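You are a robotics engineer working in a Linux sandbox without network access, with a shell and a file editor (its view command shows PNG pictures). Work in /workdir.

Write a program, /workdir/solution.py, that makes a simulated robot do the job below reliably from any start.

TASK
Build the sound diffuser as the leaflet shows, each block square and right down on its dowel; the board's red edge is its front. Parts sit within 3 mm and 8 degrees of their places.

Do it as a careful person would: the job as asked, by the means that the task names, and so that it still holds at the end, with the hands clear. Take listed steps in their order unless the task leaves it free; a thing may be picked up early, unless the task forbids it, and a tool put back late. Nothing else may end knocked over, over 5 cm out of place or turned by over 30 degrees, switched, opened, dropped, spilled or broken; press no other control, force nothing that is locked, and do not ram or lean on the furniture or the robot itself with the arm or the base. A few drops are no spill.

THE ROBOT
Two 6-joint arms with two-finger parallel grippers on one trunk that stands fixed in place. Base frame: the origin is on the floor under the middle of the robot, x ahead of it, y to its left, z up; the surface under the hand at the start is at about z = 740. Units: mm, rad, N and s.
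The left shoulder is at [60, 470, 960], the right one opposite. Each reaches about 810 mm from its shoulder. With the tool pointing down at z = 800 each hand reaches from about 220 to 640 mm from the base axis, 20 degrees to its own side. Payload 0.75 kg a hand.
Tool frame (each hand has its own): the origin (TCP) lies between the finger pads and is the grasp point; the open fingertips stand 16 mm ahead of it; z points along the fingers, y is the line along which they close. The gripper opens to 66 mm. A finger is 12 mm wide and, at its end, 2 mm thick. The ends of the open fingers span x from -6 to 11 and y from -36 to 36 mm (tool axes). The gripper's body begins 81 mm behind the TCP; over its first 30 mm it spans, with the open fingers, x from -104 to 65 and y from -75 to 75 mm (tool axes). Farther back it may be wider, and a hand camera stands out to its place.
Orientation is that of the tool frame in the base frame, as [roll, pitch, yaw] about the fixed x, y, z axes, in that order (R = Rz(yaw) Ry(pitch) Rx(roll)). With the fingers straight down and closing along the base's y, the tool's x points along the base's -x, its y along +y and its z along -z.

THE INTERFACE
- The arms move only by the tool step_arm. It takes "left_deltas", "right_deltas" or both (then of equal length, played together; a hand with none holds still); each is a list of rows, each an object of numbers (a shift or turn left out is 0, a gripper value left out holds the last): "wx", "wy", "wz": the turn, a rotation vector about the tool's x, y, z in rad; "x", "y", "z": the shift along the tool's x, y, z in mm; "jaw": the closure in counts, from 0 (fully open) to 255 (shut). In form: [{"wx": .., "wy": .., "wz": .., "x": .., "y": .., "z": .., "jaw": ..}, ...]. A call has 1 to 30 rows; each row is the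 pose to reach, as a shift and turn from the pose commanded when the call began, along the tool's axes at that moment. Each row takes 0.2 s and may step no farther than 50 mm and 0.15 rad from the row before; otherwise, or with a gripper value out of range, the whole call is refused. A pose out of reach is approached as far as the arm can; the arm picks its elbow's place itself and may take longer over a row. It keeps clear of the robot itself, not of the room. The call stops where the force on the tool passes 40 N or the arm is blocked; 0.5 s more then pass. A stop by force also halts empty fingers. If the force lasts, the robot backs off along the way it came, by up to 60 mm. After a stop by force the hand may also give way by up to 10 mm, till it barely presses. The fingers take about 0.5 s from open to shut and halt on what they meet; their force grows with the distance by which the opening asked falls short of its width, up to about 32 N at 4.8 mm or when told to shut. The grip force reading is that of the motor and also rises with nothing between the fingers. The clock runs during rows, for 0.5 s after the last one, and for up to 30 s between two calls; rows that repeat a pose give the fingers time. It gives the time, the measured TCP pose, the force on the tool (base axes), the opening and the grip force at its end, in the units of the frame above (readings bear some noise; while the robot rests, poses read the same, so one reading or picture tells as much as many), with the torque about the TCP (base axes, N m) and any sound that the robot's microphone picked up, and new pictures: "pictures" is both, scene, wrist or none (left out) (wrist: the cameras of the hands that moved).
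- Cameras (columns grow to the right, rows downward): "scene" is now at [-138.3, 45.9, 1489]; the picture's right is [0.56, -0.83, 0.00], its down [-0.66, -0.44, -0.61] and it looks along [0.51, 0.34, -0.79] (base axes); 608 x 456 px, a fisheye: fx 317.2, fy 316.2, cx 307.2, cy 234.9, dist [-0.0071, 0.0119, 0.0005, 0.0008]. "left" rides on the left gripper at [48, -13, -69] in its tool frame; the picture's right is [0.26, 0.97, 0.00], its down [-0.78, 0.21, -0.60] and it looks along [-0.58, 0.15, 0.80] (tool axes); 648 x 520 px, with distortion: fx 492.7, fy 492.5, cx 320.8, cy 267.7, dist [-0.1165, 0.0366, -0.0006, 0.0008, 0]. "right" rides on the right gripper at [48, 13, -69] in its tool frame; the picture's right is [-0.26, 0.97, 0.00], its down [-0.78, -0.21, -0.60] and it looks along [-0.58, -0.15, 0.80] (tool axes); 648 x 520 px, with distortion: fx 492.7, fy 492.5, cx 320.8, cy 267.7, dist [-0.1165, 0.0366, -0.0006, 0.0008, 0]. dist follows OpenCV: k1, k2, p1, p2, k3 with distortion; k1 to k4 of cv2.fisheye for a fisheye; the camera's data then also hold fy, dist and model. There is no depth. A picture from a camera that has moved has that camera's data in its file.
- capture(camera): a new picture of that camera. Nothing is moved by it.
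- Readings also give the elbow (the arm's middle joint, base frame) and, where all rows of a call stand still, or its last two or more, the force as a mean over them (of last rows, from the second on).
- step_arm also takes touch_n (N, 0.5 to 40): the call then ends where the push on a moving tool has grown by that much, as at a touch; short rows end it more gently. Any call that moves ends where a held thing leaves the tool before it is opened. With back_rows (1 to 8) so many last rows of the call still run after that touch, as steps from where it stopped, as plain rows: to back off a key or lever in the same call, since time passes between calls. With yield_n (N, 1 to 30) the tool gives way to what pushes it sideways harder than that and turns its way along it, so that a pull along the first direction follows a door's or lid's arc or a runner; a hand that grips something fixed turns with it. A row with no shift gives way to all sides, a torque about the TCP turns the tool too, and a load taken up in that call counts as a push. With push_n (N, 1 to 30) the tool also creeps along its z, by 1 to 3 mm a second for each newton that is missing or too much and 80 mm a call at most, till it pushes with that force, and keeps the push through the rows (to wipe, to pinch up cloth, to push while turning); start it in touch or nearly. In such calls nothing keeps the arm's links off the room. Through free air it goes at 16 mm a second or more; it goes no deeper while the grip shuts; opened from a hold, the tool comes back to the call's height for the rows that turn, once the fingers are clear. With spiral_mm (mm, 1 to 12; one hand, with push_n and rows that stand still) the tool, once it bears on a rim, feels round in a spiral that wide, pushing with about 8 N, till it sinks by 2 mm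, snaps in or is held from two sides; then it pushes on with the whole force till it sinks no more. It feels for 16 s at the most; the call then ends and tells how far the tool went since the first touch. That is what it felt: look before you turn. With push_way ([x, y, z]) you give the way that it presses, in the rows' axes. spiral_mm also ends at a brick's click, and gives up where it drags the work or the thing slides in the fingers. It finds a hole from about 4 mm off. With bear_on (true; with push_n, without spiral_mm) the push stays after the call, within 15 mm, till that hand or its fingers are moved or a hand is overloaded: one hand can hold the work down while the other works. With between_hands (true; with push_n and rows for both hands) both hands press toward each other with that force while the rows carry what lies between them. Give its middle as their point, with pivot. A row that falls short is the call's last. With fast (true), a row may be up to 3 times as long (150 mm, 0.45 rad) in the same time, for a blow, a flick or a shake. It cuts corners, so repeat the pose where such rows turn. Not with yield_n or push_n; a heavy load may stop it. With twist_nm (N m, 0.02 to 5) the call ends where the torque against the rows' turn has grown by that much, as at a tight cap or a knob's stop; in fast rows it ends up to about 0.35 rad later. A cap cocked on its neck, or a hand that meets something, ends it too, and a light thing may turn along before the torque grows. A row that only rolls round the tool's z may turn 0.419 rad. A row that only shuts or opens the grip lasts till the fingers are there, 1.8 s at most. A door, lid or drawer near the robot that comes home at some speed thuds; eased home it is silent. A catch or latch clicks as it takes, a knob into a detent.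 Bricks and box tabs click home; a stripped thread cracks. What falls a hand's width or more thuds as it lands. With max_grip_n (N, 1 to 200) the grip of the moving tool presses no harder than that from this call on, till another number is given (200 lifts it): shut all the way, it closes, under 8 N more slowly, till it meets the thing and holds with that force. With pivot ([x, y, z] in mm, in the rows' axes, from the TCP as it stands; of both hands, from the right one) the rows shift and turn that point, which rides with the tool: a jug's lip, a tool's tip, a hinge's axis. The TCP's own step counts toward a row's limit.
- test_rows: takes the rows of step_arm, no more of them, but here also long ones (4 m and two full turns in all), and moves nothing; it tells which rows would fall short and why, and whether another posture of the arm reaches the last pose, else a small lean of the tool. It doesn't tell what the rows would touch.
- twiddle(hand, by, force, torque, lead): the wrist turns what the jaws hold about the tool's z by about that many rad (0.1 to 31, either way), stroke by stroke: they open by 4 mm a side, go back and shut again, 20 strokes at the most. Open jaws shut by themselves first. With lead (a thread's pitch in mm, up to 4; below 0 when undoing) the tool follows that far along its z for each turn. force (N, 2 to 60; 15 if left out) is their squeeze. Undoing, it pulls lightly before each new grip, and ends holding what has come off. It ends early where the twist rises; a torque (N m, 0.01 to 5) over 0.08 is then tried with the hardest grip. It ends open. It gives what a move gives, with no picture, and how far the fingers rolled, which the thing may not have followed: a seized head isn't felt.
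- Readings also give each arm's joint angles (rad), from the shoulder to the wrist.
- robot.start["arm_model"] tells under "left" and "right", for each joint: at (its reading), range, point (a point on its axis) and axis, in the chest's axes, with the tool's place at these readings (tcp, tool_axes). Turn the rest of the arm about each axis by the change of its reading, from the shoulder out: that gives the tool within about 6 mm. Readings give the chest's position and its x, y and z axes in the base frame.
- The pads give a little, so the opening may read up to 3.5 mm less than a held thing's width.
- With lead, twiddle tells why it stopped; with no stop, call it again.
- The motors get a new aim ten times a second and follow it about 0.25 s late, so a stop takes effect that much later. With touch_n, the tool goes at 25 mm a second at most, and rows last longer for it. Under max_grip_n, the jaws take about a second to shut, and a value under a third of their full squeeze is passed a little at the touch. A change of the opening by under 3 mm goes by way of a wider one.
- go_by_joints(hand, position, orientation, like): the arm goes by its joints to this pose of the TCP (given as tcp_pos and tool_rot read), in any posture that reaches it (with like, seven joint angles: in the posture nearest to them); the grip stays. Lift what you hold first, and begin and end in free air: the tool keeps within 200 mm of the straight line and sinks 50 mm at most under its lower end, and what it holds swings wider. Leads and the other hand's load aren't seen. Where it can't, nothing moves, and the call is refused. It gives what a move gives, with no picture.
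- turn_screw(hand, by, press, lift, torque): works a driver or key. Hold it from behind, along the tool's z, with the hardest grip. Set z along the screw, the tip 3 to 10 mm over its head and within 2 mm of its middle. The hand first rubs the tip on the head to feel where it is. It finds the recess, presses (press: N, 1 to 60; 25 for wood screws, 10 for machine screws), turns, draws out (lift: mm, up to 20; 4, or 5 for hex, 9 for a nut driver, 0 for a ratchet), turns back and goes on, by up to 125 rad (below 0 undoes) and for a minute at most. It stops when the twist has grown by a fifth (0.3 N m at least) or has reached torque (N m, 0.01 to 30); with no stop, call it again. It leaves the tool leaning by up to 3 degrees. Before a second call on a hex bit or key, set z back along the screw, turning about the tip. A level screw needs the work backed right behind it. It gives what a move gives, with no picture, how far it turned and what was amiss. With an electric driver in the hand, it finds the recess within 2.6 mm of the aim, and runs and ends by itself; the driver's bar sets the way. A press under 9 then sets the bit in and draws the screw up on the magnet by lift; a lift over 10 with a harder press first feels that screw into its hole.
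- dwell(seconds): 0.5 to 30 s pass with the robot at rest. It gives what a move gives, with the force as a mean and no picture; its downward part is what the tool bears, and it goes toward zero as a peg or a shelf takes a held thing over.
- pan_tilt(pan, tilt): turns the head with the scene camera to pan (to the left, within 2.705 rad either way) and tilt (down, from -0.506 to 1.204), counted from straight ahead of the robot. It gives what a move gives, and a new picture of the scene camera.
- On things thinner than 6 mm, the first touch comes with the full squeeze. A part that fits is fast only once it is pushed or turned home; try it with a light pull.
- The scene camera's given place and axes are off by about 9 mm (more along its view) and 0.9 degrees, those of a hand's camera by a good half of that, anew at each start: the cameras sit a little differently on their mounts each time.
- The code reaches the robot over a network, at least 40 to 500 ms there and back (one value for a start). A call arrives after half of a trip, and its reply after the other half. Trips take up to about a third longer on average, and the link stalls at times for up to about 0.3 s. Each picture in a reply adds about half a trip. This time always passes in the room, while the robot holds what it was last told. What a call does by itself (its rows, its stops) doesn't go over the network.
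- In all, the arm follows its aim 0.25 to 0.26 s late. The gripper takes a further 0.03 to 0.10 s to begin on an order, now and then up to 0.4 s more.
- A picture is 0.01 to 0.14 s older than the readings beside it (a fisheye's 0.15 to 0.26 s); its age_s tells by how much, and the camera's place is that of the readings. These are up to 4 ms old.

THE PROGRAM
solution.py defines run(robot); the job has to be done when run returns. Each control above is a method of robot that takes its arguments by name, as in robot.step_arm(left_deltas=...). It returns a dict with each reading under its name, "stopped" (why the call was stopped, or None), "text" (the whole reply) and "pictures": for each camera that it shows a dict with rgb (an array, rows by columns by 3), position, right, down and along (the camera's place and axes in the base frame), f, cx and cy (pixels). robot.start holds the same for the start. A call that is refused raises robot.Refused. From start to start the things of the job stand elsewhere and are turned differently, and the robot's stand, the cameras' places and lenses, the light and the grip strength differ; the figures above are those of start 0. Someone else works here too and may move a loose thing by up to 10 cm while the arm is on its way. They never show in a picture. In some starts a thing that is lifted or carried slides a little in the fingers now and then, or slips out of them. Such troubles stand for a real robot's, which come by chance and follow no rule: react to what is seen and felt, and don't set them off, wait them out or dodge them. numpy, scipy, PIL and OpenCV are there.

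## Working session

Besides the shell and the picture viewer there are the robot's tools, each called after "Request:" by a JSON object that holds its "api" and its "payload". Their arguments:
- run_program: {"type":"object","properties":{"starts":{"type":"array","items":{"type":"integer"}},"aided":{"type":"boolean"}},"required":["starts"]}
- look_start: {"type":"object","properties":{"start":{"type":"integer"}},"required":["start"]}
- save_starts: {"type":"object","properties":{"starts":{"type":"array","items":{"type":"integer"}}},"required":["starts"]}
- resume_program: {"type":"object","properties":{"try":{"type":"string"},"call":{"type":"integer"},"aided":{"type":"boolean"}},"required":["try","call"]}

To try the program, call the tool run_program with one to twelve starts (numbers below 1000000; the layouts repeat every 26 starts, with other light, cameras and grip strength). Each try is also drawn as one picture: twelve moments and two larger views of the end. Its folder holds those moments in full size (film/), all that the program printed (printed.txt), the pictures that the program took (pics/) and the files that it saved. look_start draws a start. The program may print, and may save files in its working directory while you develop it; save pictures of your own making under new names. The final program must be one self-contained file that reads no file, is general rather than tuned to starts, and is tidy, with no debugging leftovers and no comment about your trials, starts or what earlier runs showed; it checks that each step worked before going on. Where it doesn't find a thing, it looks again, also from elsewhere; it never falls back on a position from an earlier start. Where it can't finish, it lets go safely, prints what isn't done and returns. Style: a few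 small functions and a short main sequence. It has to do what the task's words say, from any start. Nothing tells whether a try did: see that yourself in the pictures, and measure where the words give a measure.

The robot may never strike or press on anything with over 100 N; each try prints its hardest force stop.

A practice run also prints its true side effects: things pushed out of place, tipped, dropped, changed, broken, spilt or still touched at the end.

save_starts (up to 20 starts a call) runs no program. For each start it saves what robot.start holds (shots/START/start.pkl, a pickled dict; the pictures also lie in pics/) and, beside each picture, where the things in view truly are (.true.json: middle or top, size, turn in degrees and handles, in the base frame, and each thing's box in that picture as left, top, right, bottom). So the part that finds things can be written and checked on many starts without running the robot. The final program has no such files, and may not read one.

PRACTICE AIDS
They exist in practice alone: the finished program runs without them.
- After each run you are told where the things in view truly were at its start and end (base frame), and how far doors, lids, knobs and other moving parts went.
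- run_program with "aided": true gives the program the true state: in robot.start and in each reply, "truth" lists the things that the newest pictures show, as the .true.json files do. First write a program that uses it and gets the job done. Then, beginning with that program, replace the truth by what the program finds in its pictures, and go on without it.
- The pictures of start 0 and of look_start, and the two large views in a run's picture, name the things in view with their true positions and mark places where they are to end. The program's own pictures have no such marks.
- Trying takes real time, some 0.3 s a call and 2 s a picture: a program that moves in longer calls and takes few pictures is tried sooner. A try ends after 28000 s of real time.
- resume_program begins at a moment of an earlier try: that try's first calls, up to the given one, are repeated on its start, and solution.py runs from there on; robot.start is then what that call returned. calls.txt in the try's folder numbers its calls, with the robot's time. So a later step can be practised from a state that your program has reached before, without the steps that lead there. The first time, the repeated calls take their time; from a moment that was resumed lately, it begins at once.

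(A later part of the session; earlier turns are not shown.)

```bash
cd /workdir && ls -la . src && cat mk.sh && cat dev.py
```

```text
.:
total 24392
drwxr-xr-x  9 agent agent     4096 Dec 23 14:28 .
drwxr-xr-x 22 root  root      4096 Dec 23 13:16 ..
drwxr-xr-x  2 agent agent     4096 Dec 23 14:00 __pycache__
-rw-r--r--  1 agent agent      434 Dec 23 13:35 an1.py
-rw-r--r--  1 agent agent     3710 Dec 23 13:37 base.py
-rw-r--r--  1 agent agent   331365 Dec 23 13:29 cal1.pkl
-rw-r--r--  1 agent agent     3128 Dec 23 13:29 cal1.py
-rw-r--r--  1 agent agent     2110 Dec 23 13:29 cal2.py
-rw-r--r--  1 agent agent     1089 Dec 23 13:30 cal3.py
-rw-r--r--  1 agent agent     2581 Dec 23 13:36 cal4.py
-rw-r--r--  1 agent agent     2388 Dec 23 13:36 cal5.py
-rw-r--r--  1 agent agent 24265230 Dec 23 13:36 cams.pkl
-rw-r--r--  1 agent agent     1907 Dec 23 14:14 dev.py
-rw-r--r--  1 agent agent     1386 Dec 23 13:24 kin.py
-rw-r--r--  1 agent agent   160690 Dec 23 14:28 lamps.pkl
-rw-r--r--  1 agent agent      478 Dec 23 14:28 lamps.py
-rw-r--r--  1 agent agent     1340 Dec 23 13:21 lay.py
-rw-r--r--  1 agent agent     2697 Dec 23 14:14 ld.py
-rw-r--r--  1 agent agent    44184 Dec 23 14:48 main.py
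-rw-r--r--  1 agent agent    44939 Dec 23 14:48 main_dev.py
-rwxr-xr-x  1 agent agent      261 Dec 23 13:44 mk.sh
-rw-r--r--  1 agent agent      552 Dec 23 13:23 mont.py
drwxr-xr-x  2 agent agent     4096 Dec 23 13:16 pics
-rw-r--r--  1 agent agent     1721 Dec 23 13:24 reach.py
drwxr-xr-x 29 agent agent     4096 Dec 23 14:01 runs
drwxr-xr-x 27 agent agent     4096 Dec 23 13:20 shots
-rw-r--r--  1 agent agent     2285 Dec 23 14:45 simplan.py
-rw-r--r--  1 agent agent     1907 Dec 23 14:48 solution.py
drwxr-xr-x  2 agent agent     4096 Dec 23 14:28 src
drwxr-xr-x  3 agent agent     4096 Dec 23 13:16 start0
-rw-r--r--  1 agent agent      915 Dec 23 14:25 t1.py
-rw-r--r--  1 agent agent      456 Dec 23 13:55 t2.py
drwxr-xr-x  2 agent agent     4096 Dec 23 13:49 v
-rw-r--r--  1 agent agent     1321 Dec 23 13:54 z_survey.py

src:
total 68
drwxr-xr-x 2 agent agent  4096 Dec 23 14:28 .
drwxr-xr-x 9 agent agent  4096 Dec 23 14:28 ..
-rw-r--r-- 1 agent agent  4906 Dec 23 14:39 a_geo.py
-rw-r--r-- 1 agent agent  9893 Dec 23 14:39 b_arm.py
-rw-r--r-- 1 agent agent 13847 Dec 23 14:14 c_view.py
-rw-r--r-- 1 agent agent  4939 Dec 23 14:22 d_find.py
-rw-r--r-- 1 agent agent  9632 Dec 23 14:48 e_plan.py
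-rw-r--r-- 1 agent agent  1722 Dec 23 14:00 z_main.py
#!/bin/bash
# dev build: main_dev.py keeps note()/keep() lines; main.py has them stripped
cd /workdir
cat src/*.py > main_dev.py
grep -vE '^\s*(note|keep)\(' main_dev.py > main.py
if [ "$1" = final ]; then cp main.py solution.py; else cp dev.py solution.py; fi
import sys; sys.path.insert(0,'/workdir')
import pickle,time,shutil,traceback,copy,numpy as np,cv2
import main_dev as M
np.set_printoptions(suppress=True,linewidth=250,precision=2)
class Rec:
    def __init__(s,robot): s.robot=robot; s.start=robot.start; s.Refused=robot.Refused; s.log=[]; s.n=0; s.t=0; s.truth=None
    def __getattr__(s,k):
        f=getattr(s.robot,k)
        def g(**kw):
            r=f(**kw); s.n+=1; s.t=r.get('time',s.t); s.truth=r.get('truth',s.truth)
            s.log.append((k,kw,{a:b for a,b in r.items() if a!='pictures'}))
            ex=[l for l in r['text'].split('\n') if l.split(':')[0] not in r and l!='taken']
            if ex or r.get('stopped') or 'sound' in r['text']: M.note('REPLY',k,ex,r.get('stopped'),[l for l in r['text'].split('\n') if 'sound' in l])
            return r
        return g
def slim(o):
    if isinstance(o,M.Arm): c=M.Chain(o.name); c.errors=o.errors.copy(); c.lamp=o.lamp; c.grey=o.grey; c.lamp_margin=o.lamp_margin; return c
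    if isinstance(o,M.View): return dict(view=1,arm=slim(o.arm),readings=o.readings,width=o.width,pose=o.pose.copy(),lens={k:v for k,v in o.lens.items() if k!='rgb'},png=cv2.imencode('.png',o.rgb.astype(np.uint8))[1],sight=getattr(o,'sight',None))
    if isinstance(o,(list,tuple)): return [slim(x) for x in o]
    return copy.deepcopy(o)
def run(robot):
    shutil.copy('/workdir/main_dev.py','main_used.py')
    r=Rec(robot); f=open('out.txt','w'); K=open('keep.pkl','wb'); t0=time.time()
    def note(*a): print(f'[{r.n} {r.t:.0f}s]',*a,file=f,flush=True)
    def keep(tag,o): pickle.dump((tag,r.n,slim(o),r.truth),K); K.flush()
    M.note=note; M.keep=keep; M.REC=r
    try: M.run(r)
    except Exception: note(traceback.format_exc()); print('CRASH',traceback.format_exc()[-120:])
    finally:
        note('real',round(time.time()-t0),'cpu',round(time.process_time())); pickle.dump(r.log,open('rec.pkl','wb'))
```

```bash
cd /workdir && cat src/a_geo.py src/b_arm.py
```

```text
"""Builds the sound diffuser: fifteen blocks, the shortest first, each onto its dowel.

Both arms first calibrate themselves on the board's dowels. The left hand sets all blocks; one
that it cannot take where it stands is first moved to a better spot. Poses are 4 x 4 matrices.
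"""
import collections
import functools
import itertools
import operator

import cv2
import numpy as np
from numpy.linalg import inv, norm
from scipy import ndimage
from scipy.optimize import least_squares
from scipy.spatial import ConvexHull
from scipy.spatial.distance import cdist
from scipy.spatial.transform import Rotation

DEG = np.pi / 180
TABLE = 740.0

# The leaflet: its steps in order, and its view from above with the red edge below the last row.
HEIGHT = {"cream": 25.0, "orange": 50.0, "teal": 75.0, "brown": 100.0}
LEAFLET = (("brown", "orange", "teal", "cream"),
           ("cream", "teal", "brown", "orange"),
           ("teal", "brown", "cream", "teal"),
           (None, "cream", "orange", "brown"))
SIDE, ROUNDING, PITCH, BOARD_SIZE, DOWEL_LENGTH = 38.0, 1.0, 40.0, (180.0, 180.0, 18.0), 12.0
CELLS = [(kind, np.array([(j - 1.5) * PITCH, (1.5 - i) * PITCH, BOARD_SIZE[2]]))
         for i, row in enumerate(LEAFLET) for j, kind in enumerate(row) if kind]
DOWEL_HEADS = np.array([place + [0, 0, DOWEL_LENGTH - 0.6] for _, place in CELLS])


class Trouble(Exception):
    """A step did not go as planned."""


# ---------------------------------------------------------------- geometry

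def shift(x=0.0, y=0.0, z=0.0):
    pose = np.eye(4)
    pose[:3, 3] = x, y, z
    return pose


def turn(axis, angle):
    i, j = {"x": (1, 2), "y": (2, 0), "z": (0, 1)}[axis]
    pose = np.eye(4)
    pose[i, i] = pose[j, j] = np.cos(angle)
    pose[j, i] = np.sin(angle)
    pose[i, j] = -pose[j, i]
    return pose


def carry(pose, points):
    return np.asarray(points, float) @ pose[:3, :3].T + pose[:3, 3]


def nudge(pose, step):
    """The pose shifted by step[:3] and turned about its own origin by the vector step[3:6]."""
    moved = shift(*step[:3]) @ pose
    moved[:3, :3] = Rotation.from_rotvec(step[3:6]).as_matrix() @ pose[:3, :3]
    return moved


def gap(start, end):
    """The step that nudges start to end."""
    return np.r_[end[:3, 3] - start[:3, 3],
                 Rotation.from_matrix(end[:3, :3] @ start[:3, :3].T).as_rotvec()]


def unit(vectors):
    return vectors / np.maximum(norm(vectors, axis=-1, keepdims=True), 1e-9)


def heading(vector):
    return np.arctan2(vector[1], vector[0])


def wrap(angle, period=2 * np.pi):
    return (angle + period / 2) % period - period / 2


def lattice(xs, ys, zs):
    return np.stack(np.meshgrid(xs, ys, zs, indexing="ij"), -1).astype(float)


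class Box:
    """A block, the board or an obstacle. Its origin is the middle of its foot."""

    def __init__(self, kind, pose, size=None):
        self.kind, self.pose = kind, pose
        self.half = np.array(size or (SIDE, SIDE, HEIGHT[kind])) / 2

    @property
    def frame(self):
        return self.pose @ shift(z=self.half[2])

    @property
    def middle(self):
        return self.pose[:3, 3] + self.half[2] * self.pose[:3, 2]

    @property
    def top(self):
        return self.middle[2] + abs(self.pose[2, :3]) @ self.half

    @property
    def upright(self):
        return self.pose[2, 2] > 0.99

    def distance(self, points):
        beyond = np.maximum(abs((points - self.middle) @ self.pose[:3, :3]) - self.half, 0)
        return np.sqrt(beyond ** 2 @ np.ones(3))

    def surface(self):
        return carry(self.frame, lattice(*[(-1, 0, 1)] * 3).reshape(-1, 3) * self.half)

    def outline(self, eye):
        """Points on the outline as seen from the eye, with its direction and outward normal."""
        eye = (eye - self.middle) @ self.pose[:3, :3]
        found = []
        for axis, signs in itertools.product(np.eye(3), itertools.product((1, -1), repeat=2)):
            corner = np.insert(signs, axis.argmax(), 0)
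            if np.sum(corner * eye > self.half) == 1:
                core, end = corner * (self.half - ROUNDING), self.half @ axis - 4
                normal = unit(np.cross(axis, core - eye))
                normal *= np.sign(normal @ corner)
                found += [(core + ROUNDING * normal + along * axis, axis, normal)
                          for along in np.linspace(-end, end, int(end / 2) + 1)]
        points, ways, normals = np.swapaxes(np.reshape(found, (-1, 3, 3)) @ self.pose[:3, :3].T, 0, 1)
        return points + self.middle, ways, normals

    def hides(self, eye, points, margin=0.0):
        start = (eye - self.middle) @ self.pose[:3, :3]
        ray = (points - eye) @ self.pose[:3, :3] + 1e-9
        a, b = (-self.half - margin - start) / ray, (self.half + margin - start) / ray
        enter, leave = np.minimum(a, b).max(-1), np.maximum(a, b).min(-1)
        return (enter < leave) & (enter < 1) & (leave > 0)


# ---------------------------------------------------------------- arms

UPPER_ARM, FOREARM, HAND, REACH = (60.0, 0.0, 300.0), 300.0, 200.0, 601.5
JOINT_RANGE = np.array([[-3.0, -1.7, 0.3, -2.9, 0.15, -2.95], [3.0, 1.19, 3.0, 2.9, 2.12, 2.95]])
LIGHT_JOINTS = [0, 3, 4, 5]
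# How far the joints trail their command, for a rising and for a sinking hand.
LAG_RISING = np.array([0, 0.038, 0.012, 0, 0, 0])
LAG_SINKING = np.array([0, 0.007, 0.001, 0, 0, 0])
PINCH = shift(3.5, 0, 14)
WIDE_OPEN = 66.0
# A finger's outline for shut jaws: outer edge, tip, inner edge.
FINGER_EDGES = np.array([[(14.63, 15.0, -15), (8.31, 2.39, 15.45)],
                         [(7.5, -0.31, 15.45), (-0.4, -0.31, 15.45)],
                         [(-1.32, -0.31, 15.45), (-18.25, 4.25, -33.3)]])
# Balls that fill the upper arm, the two halves of the forearm and the hand's body, by link.
BALL = 21.0
BALLS = {1: lattice([0, 30], [-25, 0, 25], [250, 275, 300]),
         2: lattice([0], [-28, 0, 28], np.arange(0, 200, 25)),
         3: lattice([0], [-20, 0, 20], np.arange(-100, 1, 25)),
         6: np.array([(-88, 0, -120), (0, 58, -95), (0, -58, -95), (48, 0, -80), (-45, 0, -180)])}
# Spread of an arm's errors: camera mount, joint zeros, sag under load, footing.
ERROR_SPREAD = np.r_[[6] * 3, [0.5 * DEG] * 3, [2 * DEG] * 6, [0.3 * DEG] * 4, 3, 3, 1.5]


def pointing(yaw, tilt):
    """Fingers down, then tilted outward along the heading yaw."""
    return turn("z", yaw) @ turn("y", np.pi - tilt)


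def finger_edges(width):
    return np.array([(FINGER_EDGES + [0, width / 2, 0]) * [1, side, 1] for side in (1, -1)])


class Chain:
    """The kinematics of one arm, with what is known of its errors."""

    def __init__(self, name):
        self.name, self.sign = name, {"left": -1, "right": 1}[name]
        self.shoulder = np.array([60.0, -470.0 * self.sign, 960.0])
        self.errors, self.grey = np.zeros(len(ERROR_SPREAD)), None
        self.lamp, self.lamp_margin = None, 45.0
        along = unit(np.array([-0.5765, -0.1527 * self.sign, 0.8027]))
        right = unit(np.cross(along, [0, 0, 1]))
        self.bracket = shift(47.8, 12.66 * self.sign, -69.2)
        self.bracket[:3, :3] = np.c_[right, np.cross(along, right), along]

    @property
    def mount(self):
        return nudge(self.bracket, self.errors)

    def links(self, joints):
        """The frames of the six joints and of the tool."""
        offsets = (self.shoulder, (), UPPER_ARM, (0, 0, FOREARM), (), ())
        frames = [np.eye(4)]
        for offset, axis, angle in zip(offsets, "zyyzyz", joints):
            angle *= self.sign if axis == "z" else 1
            frames.append(frames[-1] @ shift(*offset) @ turn(axis, angle))
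        return frames[1:] + [frames[-1] @ shift(z=HAND)]

    def forward(self, joints):
        return self.links(joints)[-1]

    def jacobian(self, links, point):
        axes = np.array([link[:3, 2] * self.sign if axis == "z" else link[:3, 1]
                         for link, axis in zip(links, "zyyzyz")])
        return np.c_[np.cross(axes, point - np.array(links)[:6, :3, 3]), axes].T

    def wrist(self, pose):
        return pose[:3, 3] - HAND * pose[:3, 2] - self.shoulder - self.errors[16:]

    def inverse(self, pose):
        wrist, upper = self.wrist(pose), norm(UPPER_ARM)
        crook = np.arctan2(UPPER_ARM[0], UPPER_ARM[2])
        span = min(norm(wrist), REACH + 1)
        bend = np.arccos((span ** 2 - upper ** 2 - FOREARM ** 2) / (2 * upper * FOREARM))
        lift = (np.arctan2(norm(wrist[:2]), wrist[2])
                - np.arctan2(FOREARM * np.sin(bend), upper + FOREARM * np.cos(bend)))
        rest = (turn("z", heading(wrist)) @ turn("y", lift + bend)).T @ pose
        return np.array([self.sign * heading(wrist), lift - crook, bend + crook,
                         self.sign * heading(rest[:2, 2]), np.arccos(np.clip(rest[2, 2], -1, 1)),
                         self.sign * np.arctan2(rest[2, 1], -rest[2, 0])])

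    def lamp_gap(self, pose):
        """How far the arm stays from the lamp."""
        if self.lamp is None or max(pose[1, 3], (self.wrist(pose) + self.shoulder)[1]) < 100:
            return np.inf
        links = self.links(self.inverse(pose))
        middles = np.vstack([carry(links[k], balls.reshape(-1, 3)) for k, balls in BALLS.items()])
        return cdist(middles, self.lamp).min() - BALL

    def reaches(self, pose, spare=0.0):
        if norm(self.wrist(pose)) > REACH - spare:
            return False
        joints = self.inverse(pose) - self.errors[6:12]
        return (np.all((joints > JOINT_RANGE[0]) & (joints < JOINT_RANGE[1]))
                and self.lamp_gap(pose) > self.lamp_margin)

    def leaned(self, pose):
        """The pose, leaned as far as it takes to reach it and to keep the arm off the lamp."""
        for _ in range(90):
            way = pose[:3, 3] - self.shoulder
            if norm(self.wrist(pose)) <= REACH:
                if self.lamp_gap(pose) > self.lamp_margin - 2:
                    return pose
                way = np.array([-way[1], way[0], 0])
            pose = nudge(pose, np.r_[0, 0, 0, unit(np.cross(pose[:3, 2], way)) * DEG])
        raise Trouble("a place is out of reach")

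    def misreading(self, joints):
        """How far the joints truly stand from their readings."""
        links = self.links(joints)
        masses = ((1, 0.8, carry(links[1], (42, 0, 210))), (2, 0.75, carry(links[2], (0, 0, 180))),
                  (4, 0.75, carry(links[5], (-8, 0, 85))))
        load = sum(-0.0098 * mass * self.jacobian(links, middle)[2] * (np.arange(6) <= last)
                   for last, mass, middle in masses)
        return self.errors[6:12] + np.r_[0, self.errors[12:16], 0] * load

    def corrected(self, read_pose, joints):
        """Where the tool truly is at these readings."""
        true = self.forward(joints + self.misreading(joints))
        return shift(*self.errors[16:]) @ true @ inv(self.forward(joints)) @ read_pose

    def aim(self, pose):
        """The joint readings at which the tool truly has this pose."""
        joints = self.inverse(self.leaned(pose))
        return joints - self.misreading(joints)


class Arm(Chain):
    """One arm with its gripper and its camera."""

    def __init__(self, robot, name):
        super().__init__(name)
        self.robot, self.reply = robot, robot.start
        self.rest = shift(220, -280 * self.sign, 1000) @ pointing(0.6 * self.sign, 0)
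        self.lag, self.order, self.goal = LAG_RISING, None, None

    def read(self, what):
        return np.array(self.reply[f"{self.name}_{what}"], float)

    def readings(self):
        pose = shift(*self.read("tcp_pos"))
        pose[:3, :3] = Rotation.from_euler("xyz", self.read("tool_rot")).as_matrix()
        return pose, np.delete(self.read("joint angles"), 2)

    @property
    def pose(self):
        return self.corrected(*self.readings())

    def restart(self, pose):
        """Goes to a pose in free air by an absolute command, on which later rows build."""
        order = self.aim(pose) - LAG_RISING
        target = self.forward(order)
        self.reply = self.robot.go_by_joints(
            hand=self.name, position=target[:3, 3].tolist(), like=np.insert(order, 2, 0).tolist(),
            orientation=Rotation.from_matrix(target[:3, :3]).as_euler("xyz").tolist())
        self.lag, self.order, self.goal = LAG_RISING, order, pose

    def send(self, orders, **extra):
        """Plays joint commands as rows."""
        for first in range(0, len(orders), 30):
            part, back = orders[first:first + 30], inv(self.forward(self.order))
            rows = [dict(zip(("x", "y", "z", "wx", "wy", "wz"),
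                             gap(np.eye(4), back @ self.forward(order)).tolist()), **extra)
                    for order in part]
            self.reply = self.robot.step_arm(**{f"{self.name}_deltas": rows})
            self.order = part[-1]
            if self.reply["stopped"] or "out of reach" in self.reply["text"]:
                self.order = None
                raise Trouble(f"the {self.name} arm stopped: {self.reply['stopped'] or 'no reach'}")

    def follow(self, poses, lag=None, stride=30.0):
        """Moves through the poses, by at most stride mm a row."""
        self.lag = self.lag if lag is None else lag
        orders = [self.order]
        for pose in poses:
            start, end = orders[-1], self.aim(pose) - self.lag
            for count in itertools.count(1):
                part = np.linspace(start, end, count + 1)
                frames = [self.forward(order) for order in part]
                steps = np.array([gap(a, b) for a, b in zip(frames, frames[1:])])
                if np.all(norm(steps.reshape(-1, 2, 3), axis=2) < [stride, 0.14]):
                    break
            orders += list(part[1:])
        self.goal = poses[-1]
        self.send(orders[1:] + orders[-1:])

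    def travel(self, pose, height):
        """Rises to the height, crosses over and comes down to the pose."""
        ends = [shift(z=max(0, height - end[2, 3])) @ end for end in (self.goal, pose)]
        joints = np.linspace(*[self.inverse(self.leaned(end)) for end in ends], 12)[1:-1]
        across = [shift(*self.errors[16:]) @ self.forward(each) for each in joints]
        across = [shift(z=max(0, height - each[2, 3])) @ each for each in across]
        self.follow(line(self.goal, ends[0]) + across + line(ends[1], pose), LAG_RISING)

    def open(self, width):
        self.send([self.order] * 4, jaw=int(np.interp(width, (0, 38, 50, 66), (255, 110, 60, 0))))

    def look(self):
        self.reply = self.robot.dwell(seconds=0.5)
        picture = self.robot.capture(camera=self.name)["pictures"][self.name]
        return View(self, picture)


def line(start, end):
    step = gap(start, end)
    return [nudge(start, step * part) for part in np.linspace(0, 1, int(norm(step[:3]) / 25) + 2)]
```

```bash
cd /workdir && cat src/c_view.py
```

```text
# ---------------------------------------------------------------- pictures

WORK_AREA = ((230.0, 780.0), (-270.0, 480.0))
SHADE_HEIGHT = 1302.0


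class Picture:
    """A picture with its lens and the camera's pose."""

    def __init__(self, picture):
        self.rgb = np.asarray(picture["rgb"], np.float32)
        self.lens, self.grey = picture, None
        self.pose = shift(*picture["position"])
        self.pose[:3, :3] = np.c_[picture["right"], picture["down"], picture["along"]]
        self.clear = np.pad(np.ones(np.subtract(self.rgb.shape[:2], 8), np.uint8), 4)

    @property
    def eye(self):
        return self.pose[:3, 3]

    def colours(self):
        """For each kind of block, the pixels that have its colour."""
        grey = table_grey([self]) if self.grey is None else self.grey
        red, green, blue = cv2.split(np.log((cv2.GaussianBlur(self.rgb, (0, 0), 1.2) / grey + 0.02)))
        warm, yellow = red - green, green - blue
        masks = {"cream": (yellow > 0.17) & (warm < 0.75 * yellow) & (warm > -0.05),
                 "orange": (warm + yellow > 1.0) & (yellow > 0.7 * warm),
                 "teal": warm < -0.22,
                 "brown": (warm > 0.16) & (warm + yellow < 1.0) & (abs(yellow - 0.8 * warm) < 0.5 * warm)}
        return {kind: mask.astype(np.uint8) for kind, mask in masks.items()}

    def project(self, points, pose=None):
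        local = carry(inv(self.pose if pose is None else pose), points)
        flat = local[..., :2] / np.maximum(local[..., 2:], 1)
        radius, k = norm(flat, axis=-1, keepdims=True) + 1e-9, self.lens["dist"]
        if self.lens["model"] == "fisheye":
            angle = np.arctan(radius)
            flat = flat / radius * angle * np.polyval(np.r_[k[::-1], 1], angle ** 2)
        else:
            square, skew = np.minimum(radius, 1.5) ** 2, np.array([k[3], k[2]])
            flat = (flat * (np.polyval([k[4], k[1], k[0], 1], square) + 2 * (flat @ skew)[..., None])
                    + square * skew)
        return flat * [self.lens["f"], self.lens["fy"]] + [self.lens["cx"], self.lens["cy"]]

    def at(self, image, points):
        return pixels(image, self.project(points))

    def shows(self, points, boxes=(), margin=1.5):
        seen = self.at(self.clear, points) > 0.99
        for box in boxes:
            seen &= ~box.hides(self.eye, points, margin)
        return seen


class View(Picture):
    """A picture from a hand's camera."""

    def __init__(self, arm, picture):
        super().__init__(picture)
        self.arm, self.readings, self.width = arm, arm.readings(), arm.read("width")
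        self.frame = self.clear
        self.locate()

    def locate(self):
        """Places the camera and masks the fingers by the arm's calibration."""
        self.pose = self.arm.corrected(*self.readings) @ self.arm.mount
        self.grey, self.clear = self.arm.grey, self.frame.copy()
        for outer, _, inner in self.project(finger_edges(self.width), self.arm.mount):
            wedge = np.int32([outer[1] + 900 * unit(outer[0] - outer[1]), outer[1], inner[0],
                              inner[0] + 900 * unit(inner[1] - inner[0])])
            cv2.fillPoly(self.clear, [wedge], 0)
            cv2.polylines(self.clear, [wedge], False, 0, 12)


def pixels(image, places):
    """The image's values at pixel places of any shape; zero outside of it."""
    flat = np.clip(places.reshape(-1, 2), -9, 9999).astype(np.float32)
    rows = np.pad(flat, ((0, 512 - len(flat) % 512), (0, 0))).reshape(-1, 512, 2)
    values = cv2.remap(image, rows, None, cv2.INTER_LINEAR).reshape((-1,) + image.shape[2:])
    return values[:len(flat)].reshape(places.shape[:-1] + image.shape[2:])


def plane(z, step):
    return lattice(*(np.arange(*span, step) for span in WORK_AREA), [z])[:, :, 0]


def table_grey(pictures):
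    grid = lattice(np.arange(310, 680, 10), np.arange(-70, 390, 10), [TABLE]).reshape(-1, 3)
    rgb = np.vstack([each.at(cv2.blur(each.rgb, (5, 5)), grid[each.shows(grid)]) for each in pictures]) + 1
    return np.median(rgb / rgb[:, 1:2], axis=0) * np.median(rgb[:, 1])


def along_edges(edges, count):
    """Points spread along each edge, with the edge's direction at each."""
    part = ((np.arange(count) + 0.5) / count)[:, None]
    points = edges[:, None, 0] * (1 - part) + edges[:, None, 1] * part
    return points.reshape(-1, 3), np.repeat(unit(edges[:, 1] - edges[:, 0]), count, 0)


def find_edges(rgb, places, normals, span, mask=None):
    """Seeks an edge along each normal, if given one where the mask ends. Gives offsets and contrasts."""
    offsets = np.arange(-span - 5, span + 5.1, 0.5)
    grid = (places[:, None, None] + offsets[:, None, None] * normals[:, None, None]
            + np.arange(-4, 5)[:, None] * (normals[:, ::-1] * [-1, 1])[:, None, None])
    grid = np.clip(grid, 0, np.subtract(rgb.shape[1::-1], 1))
    profile = pixels(rgb, grid).mean(2)
    slope = (ndimage.gaussian_filter1d(profile, 2, axis=1, order=1)
             / (ndimage.gaussian_filter1d(profile, 12, axis=1) + 6))
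    shade = slope.mean(2)
    contrast = 7 * np.sqrt(shade ** 2 + 4 * ((slope - shade[..., None]) ** 2).sum(2))
    peaks = (contrast == ndimage.maximum_filter1d(contrast, 3, axis=1)) & (abs(offsets) <= span)
    if mask is not None:
        step = np.r_[[1] * 8, [0] * 5, [-1] * 8] / 8
        peaks &= ndimage.correlate1d(pixels(mask, grid).mean(2), step, mode="nearest") > 0.55
    best = np.maximum((contrast * peaks / (1 + (offsets / span) ** 2)).argmax(1), 1)
    rows = np.arange(len(best))
    before, here, after = (contrast[rows, best + k] for k in (-1, 0, 1))
    fine = np.clip((before - after) / np.minimum(before - 2 * here + after, -1e-9), -1, 1) / 4
    return offsets[best] + fine, here * peaks[rows, best]


def dowel_heads(picture, guesses, span):
    """Centres each guess on a bright disc within span. Gives the points and which were found."""
    bright = picture.rgb @ np.float32([0.6, 1, -0.6]) + 6
    ticks = np.arange(-span - 7, span + 7.1, 0.5)
    patch = lattice(ticks, ticks, [0])[:, :, 0]
    values = ndimage.gaussian_filter(picture.at(bright, guesses[:, None, None] + patch), (0, 4, 4))
    values *= norm(patch, axis=2) <= span
    points = guesses + patch.reshape(-1, 3)[values.reshape(len(guesses), -1).argmax(1)]
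    patch = patch[norm(patch, axis=2) < 7]
    radius = norm(patch, axis=1)
    for _ in range(3):
        values = picture.at(bright, points[:, None] + patch)
        values /= np.maximum(np.median(values[:, radius < 2], axis=1, keepdims=True), 1)
        weights = np.clip((values - 0.55) / 0.15, 0, 1) * (radius < 5.5)
        points = points + weights @ patch / np.maximum(weights.sum(1, keepdims=True), 1)
    area = weights.sum(1) / 4
    return points, (area > 28) & (area < 64)


def find_board(picture):
    """The board's pose and its dowels' heads, by the dowels' pattern and the red edge, or None."""
    grid = plane(TABLE + DOWEL_HEADS[0, 2], 2)
    bright = np.log(picture.at(picture.rgb @ np.float32([0.6, 1, -0.6]), grid).clip(0) + 12)
    ring = abs(np.hypot(*np.mgrid[-5:6, -5:6]) - 4.5) < 0.5
    spots = ndimage.gaussian_filter(bright, 0.8) - ndimage.percentile_filter(bright, 85, footprint=ring)
    heads = grid[(spots == ndimage.maximum_filter(spots, 9)) & (spots > 0.15) & picture.shows(grid)]
    strip = lattice(np.arange(-70, 71, 20), np.arange(-95, -74, 2), [BOARD_SIZE[2]])[:, :, 0]
    best, most = None, 8
    for a, b in itertools.permutations(heads, 2):
        if abs(norm(b - a) - 2 * PITCH) > 9:
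            continue
        for dowel in DOWEL_HEADS[[0, 1, 4, 5, 8, 9, 12]]:
            pose = shift(*a) @ turn("z", heading(b - a)) @ shift(*-dowel)
            apart = norm(carry(pose, DOWEL_HEADS)[:, None] - heads, axis=2)
            score = np.clip(1 - (apart.min(1) / 14) ** 2, 0, 1).sum()
            if score > most:
                rgb = picture.at(picture.rgb, carry(pose, strip)) + 5
                if np.sum((rgb[..., 0] / rgb[..., 1]).max(1) > 1.6) >= 4:
                    best, most = (pose, heads[apart.argmin(1)], apart.min(1) < 12), score
    return best


def find_lamp(picture):
    """Points on the floor lamp, whose shade hangs over the left elbow, by the shade's rim; or None."""
    angles = np.arange(0, 360, 7.5) * DEG
    rings = [carry(turn("z", 36.5 * DEG) @ turn("y", -7.5 * DEG),
                   np.c_[np.full(len(angles), depth), radius * np.cos(angles), radius * np.sin(angles)])
             for depth, radius in ((0, 84), (25, 67), (50, 52), (85, 40), (116, 25))]
    slope = np.sqrt(ndimage.gaussian_gradient_magnitude(np.log(picture.rgb[..., 2] + 10), 1.5))
    middle = np.array([310.0, 425.0, SHADE_HEIGHT])
    for step, count in ((5, 24), (1, 6)):
        ticks = np.arange(-count, count + 1) * step
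        places = middle + lattice(ticks, ticks, ticks[abs(ticks) < 45]).reshape(-1, 1, 3)
        score = picture.at(slope, places + rings[0]).mean(1)
        middle = places[score.argmax(), 0]
    note("lamp", middle, score.max())
    pole = lattice([148.5], [55.5], np.arange(-500, 20, 20)).reshape(-1, 3)
    return np.vstack(rings + [pole]) + [*middle[:2], SHADE_HEIGHT] if score.max() > 0.2 else None


# ---------------------------------------------------------------- calibration

def sight_board(view):
    """The camera's pose in the board's frame, if nearly all dowels are in the picture."""
    found = find_board(view)
    if found is None or found[2].sum() < 13:
        return None
    heads, good = dowel_heads(view, found[1], 2)
    good &= found[2]
    if good.sum() < 10:
        return None
    guess, seen = inv(found[0]) @ view.pose, view.project(heads[good])
    fit = least_squares(lambda step: (view.project(DOWEL_HEADS[good], nudge(guess, step)) - seen).ravel(),
                        np.zeros(6), loss="soft_l1", f_scale=0.2, x_scale=[1] * 3 + [0.003] * 3)
    return nudge(guess, fit.x) if np.median(abs(fit.fun)) < 0.3 else None


def sight_fingers(views):
    """Finds the open fingers, which stay put from view to view. Gives a measure of a mount's misfit."""
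    view, rgb = views[0], np.mean([view.rgb for view in views], axis=0)
    points, ways = along_edges(finger_edges(WIDE_OPEN).reshape(-1, 2, 3), 10)
    slope = ndimage.gaussian_gradient_magnitude(np.log(rgb.sum(2) + 20), 3)
    ticks = np.arange(-18, 18.1, 1.2)
    shifts = lattice(ticks, ticks, ticks).reshape(-1, 1, 3)
    score = np.sqrt(pixels(slope, view.project(points - shifts, view.arm.bracket))).sum(1)
    mount = shift(*shifts[score.argmax(), 0]) @ view.arm.bracket

    def misfit(trial):
        return ((view.project(points, trial) - places) * normals).sum(1)[good] - offsets[good]

    for span in (10, 5, 3):
        places = view.project(points, mount)
        normals = unit(view.project(points + 0.1 * ways, mount) - places)[:, ::-1] * [-1, 1]
        offsets, contrast = find_edges(rgb, places, normals, span)
        good = (contrast > 0.15) & (pixels(view.frame, places) > 0.99)
        mount = shift(*least_squares(lambda step: misfit(shift(*step) @ mount), np.zeros(3),
                                     loss="soft_l1").x) @ mount
    return misfit


def calibrate(arms, views, board_pose):
    """Fits both arms' errors and the board's pose to the views. Gives the board."""
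    sights = [(view, view.sight) for view in views if view.sight is not None]
    fingers = [sight_fingers([view for view in views if view.arm is arm]) for arm in arms]
    spread = np.r_[np.tile(ERROR_SPREAD, len(arms)), 50, 50, 0.2]
    heads = shift(z=DOWEL_HEADS[0, 2])

    def adopt(values):
        for arm, errors in zip(arms, np.split((values * spread)[:-3], len(arms))):
            arm.errors = errors
        x, y, yaw = (values * spread)[-3:]
        return nudge(board_pose, [x, y, 0, 0, 0, yaw])

    def misfit(values):
        board = adopt(values)
        parts = [gap(board @ heads, view.arm.corrected(*view.readings) @ view.arm.mount @ inv(sight) @ heads)
                 / np.repeat([0.3, 0.08 * DEG], 3) for view, sight in sights]
        return np.concatenate(parts + [measure(arm.mount) for arm, measure in zip(arms, fingers)] + [values])

    fit = least_squares(misfit, np.zeros(len(spread)), loss="soft_l1", f_scale=2.5, max_nfev=25, ftol=1e-4)
    board = Box("board", adopt(fit.x), BOARD_SIZE)
    for view in views:
        view.locate()
    note("calibrated", len(sights), len(views), fit.nfev, np.round(fit.fun[:6 * len(sights)].reshape(-1, 6).std(0), 2), np.round(np.median(abs(fit.fun[6 * len(sights):-len(spread)])), 2), np.round(fit.x, 1), board.middle, heading(board.pose[:, 0]) / DEG)
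    return board


def viewpoints(arm, point, rolls, distances, swings=(0,)):
    """Tool poses from which the point shows between the fingertips, the steepest first."""
    slant = np.arctan2(*(arm.bracket - PINCH)[[0, 2], 3] * [1, -1])
    for lean, swing, roll, distance in itertools.product(range(0, 50, 7), swings, rolls, distances):
        sight = pointing(heading(point - arm.shoulder) + swing * DEG, lean * DEG)
        pose = (shift(*point) @ sight @ shift(z=-distance) @ turn("z", -arm.sign * roll * DEG)
                @ turn("x", -arm.sign * 8 * DEG) @ turn("y", slant) @ inv(PINCH))
        if pose[2, 3] > TABLE + 165 and 240 < pose[0, 3] < 610 and arm.reaches(pose, 3):
            if pose[2, 2] < -0.65 and np.all(abs(arm.inverse(pose)[[3, 5]]) < [1.0, 2.4]):
                yield pose


def varied(arm, poses, count):
    """So many of the poses, with postures as unlike as can be."""
    joints = np.array([arm.inverse(pose) for pose in poses]) * [3, 3, 2, 1, 1.5, 1]
    chosen = [0]
    while len(chosen) < min(count, len(poses)):
        chosen.append(norm(joints[:, None] - joints[chosen], axis=2).min(1).argmax())
    return [poses[k] for k in sorted(chosen, key=lambda k: joints[k, 5])]
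```

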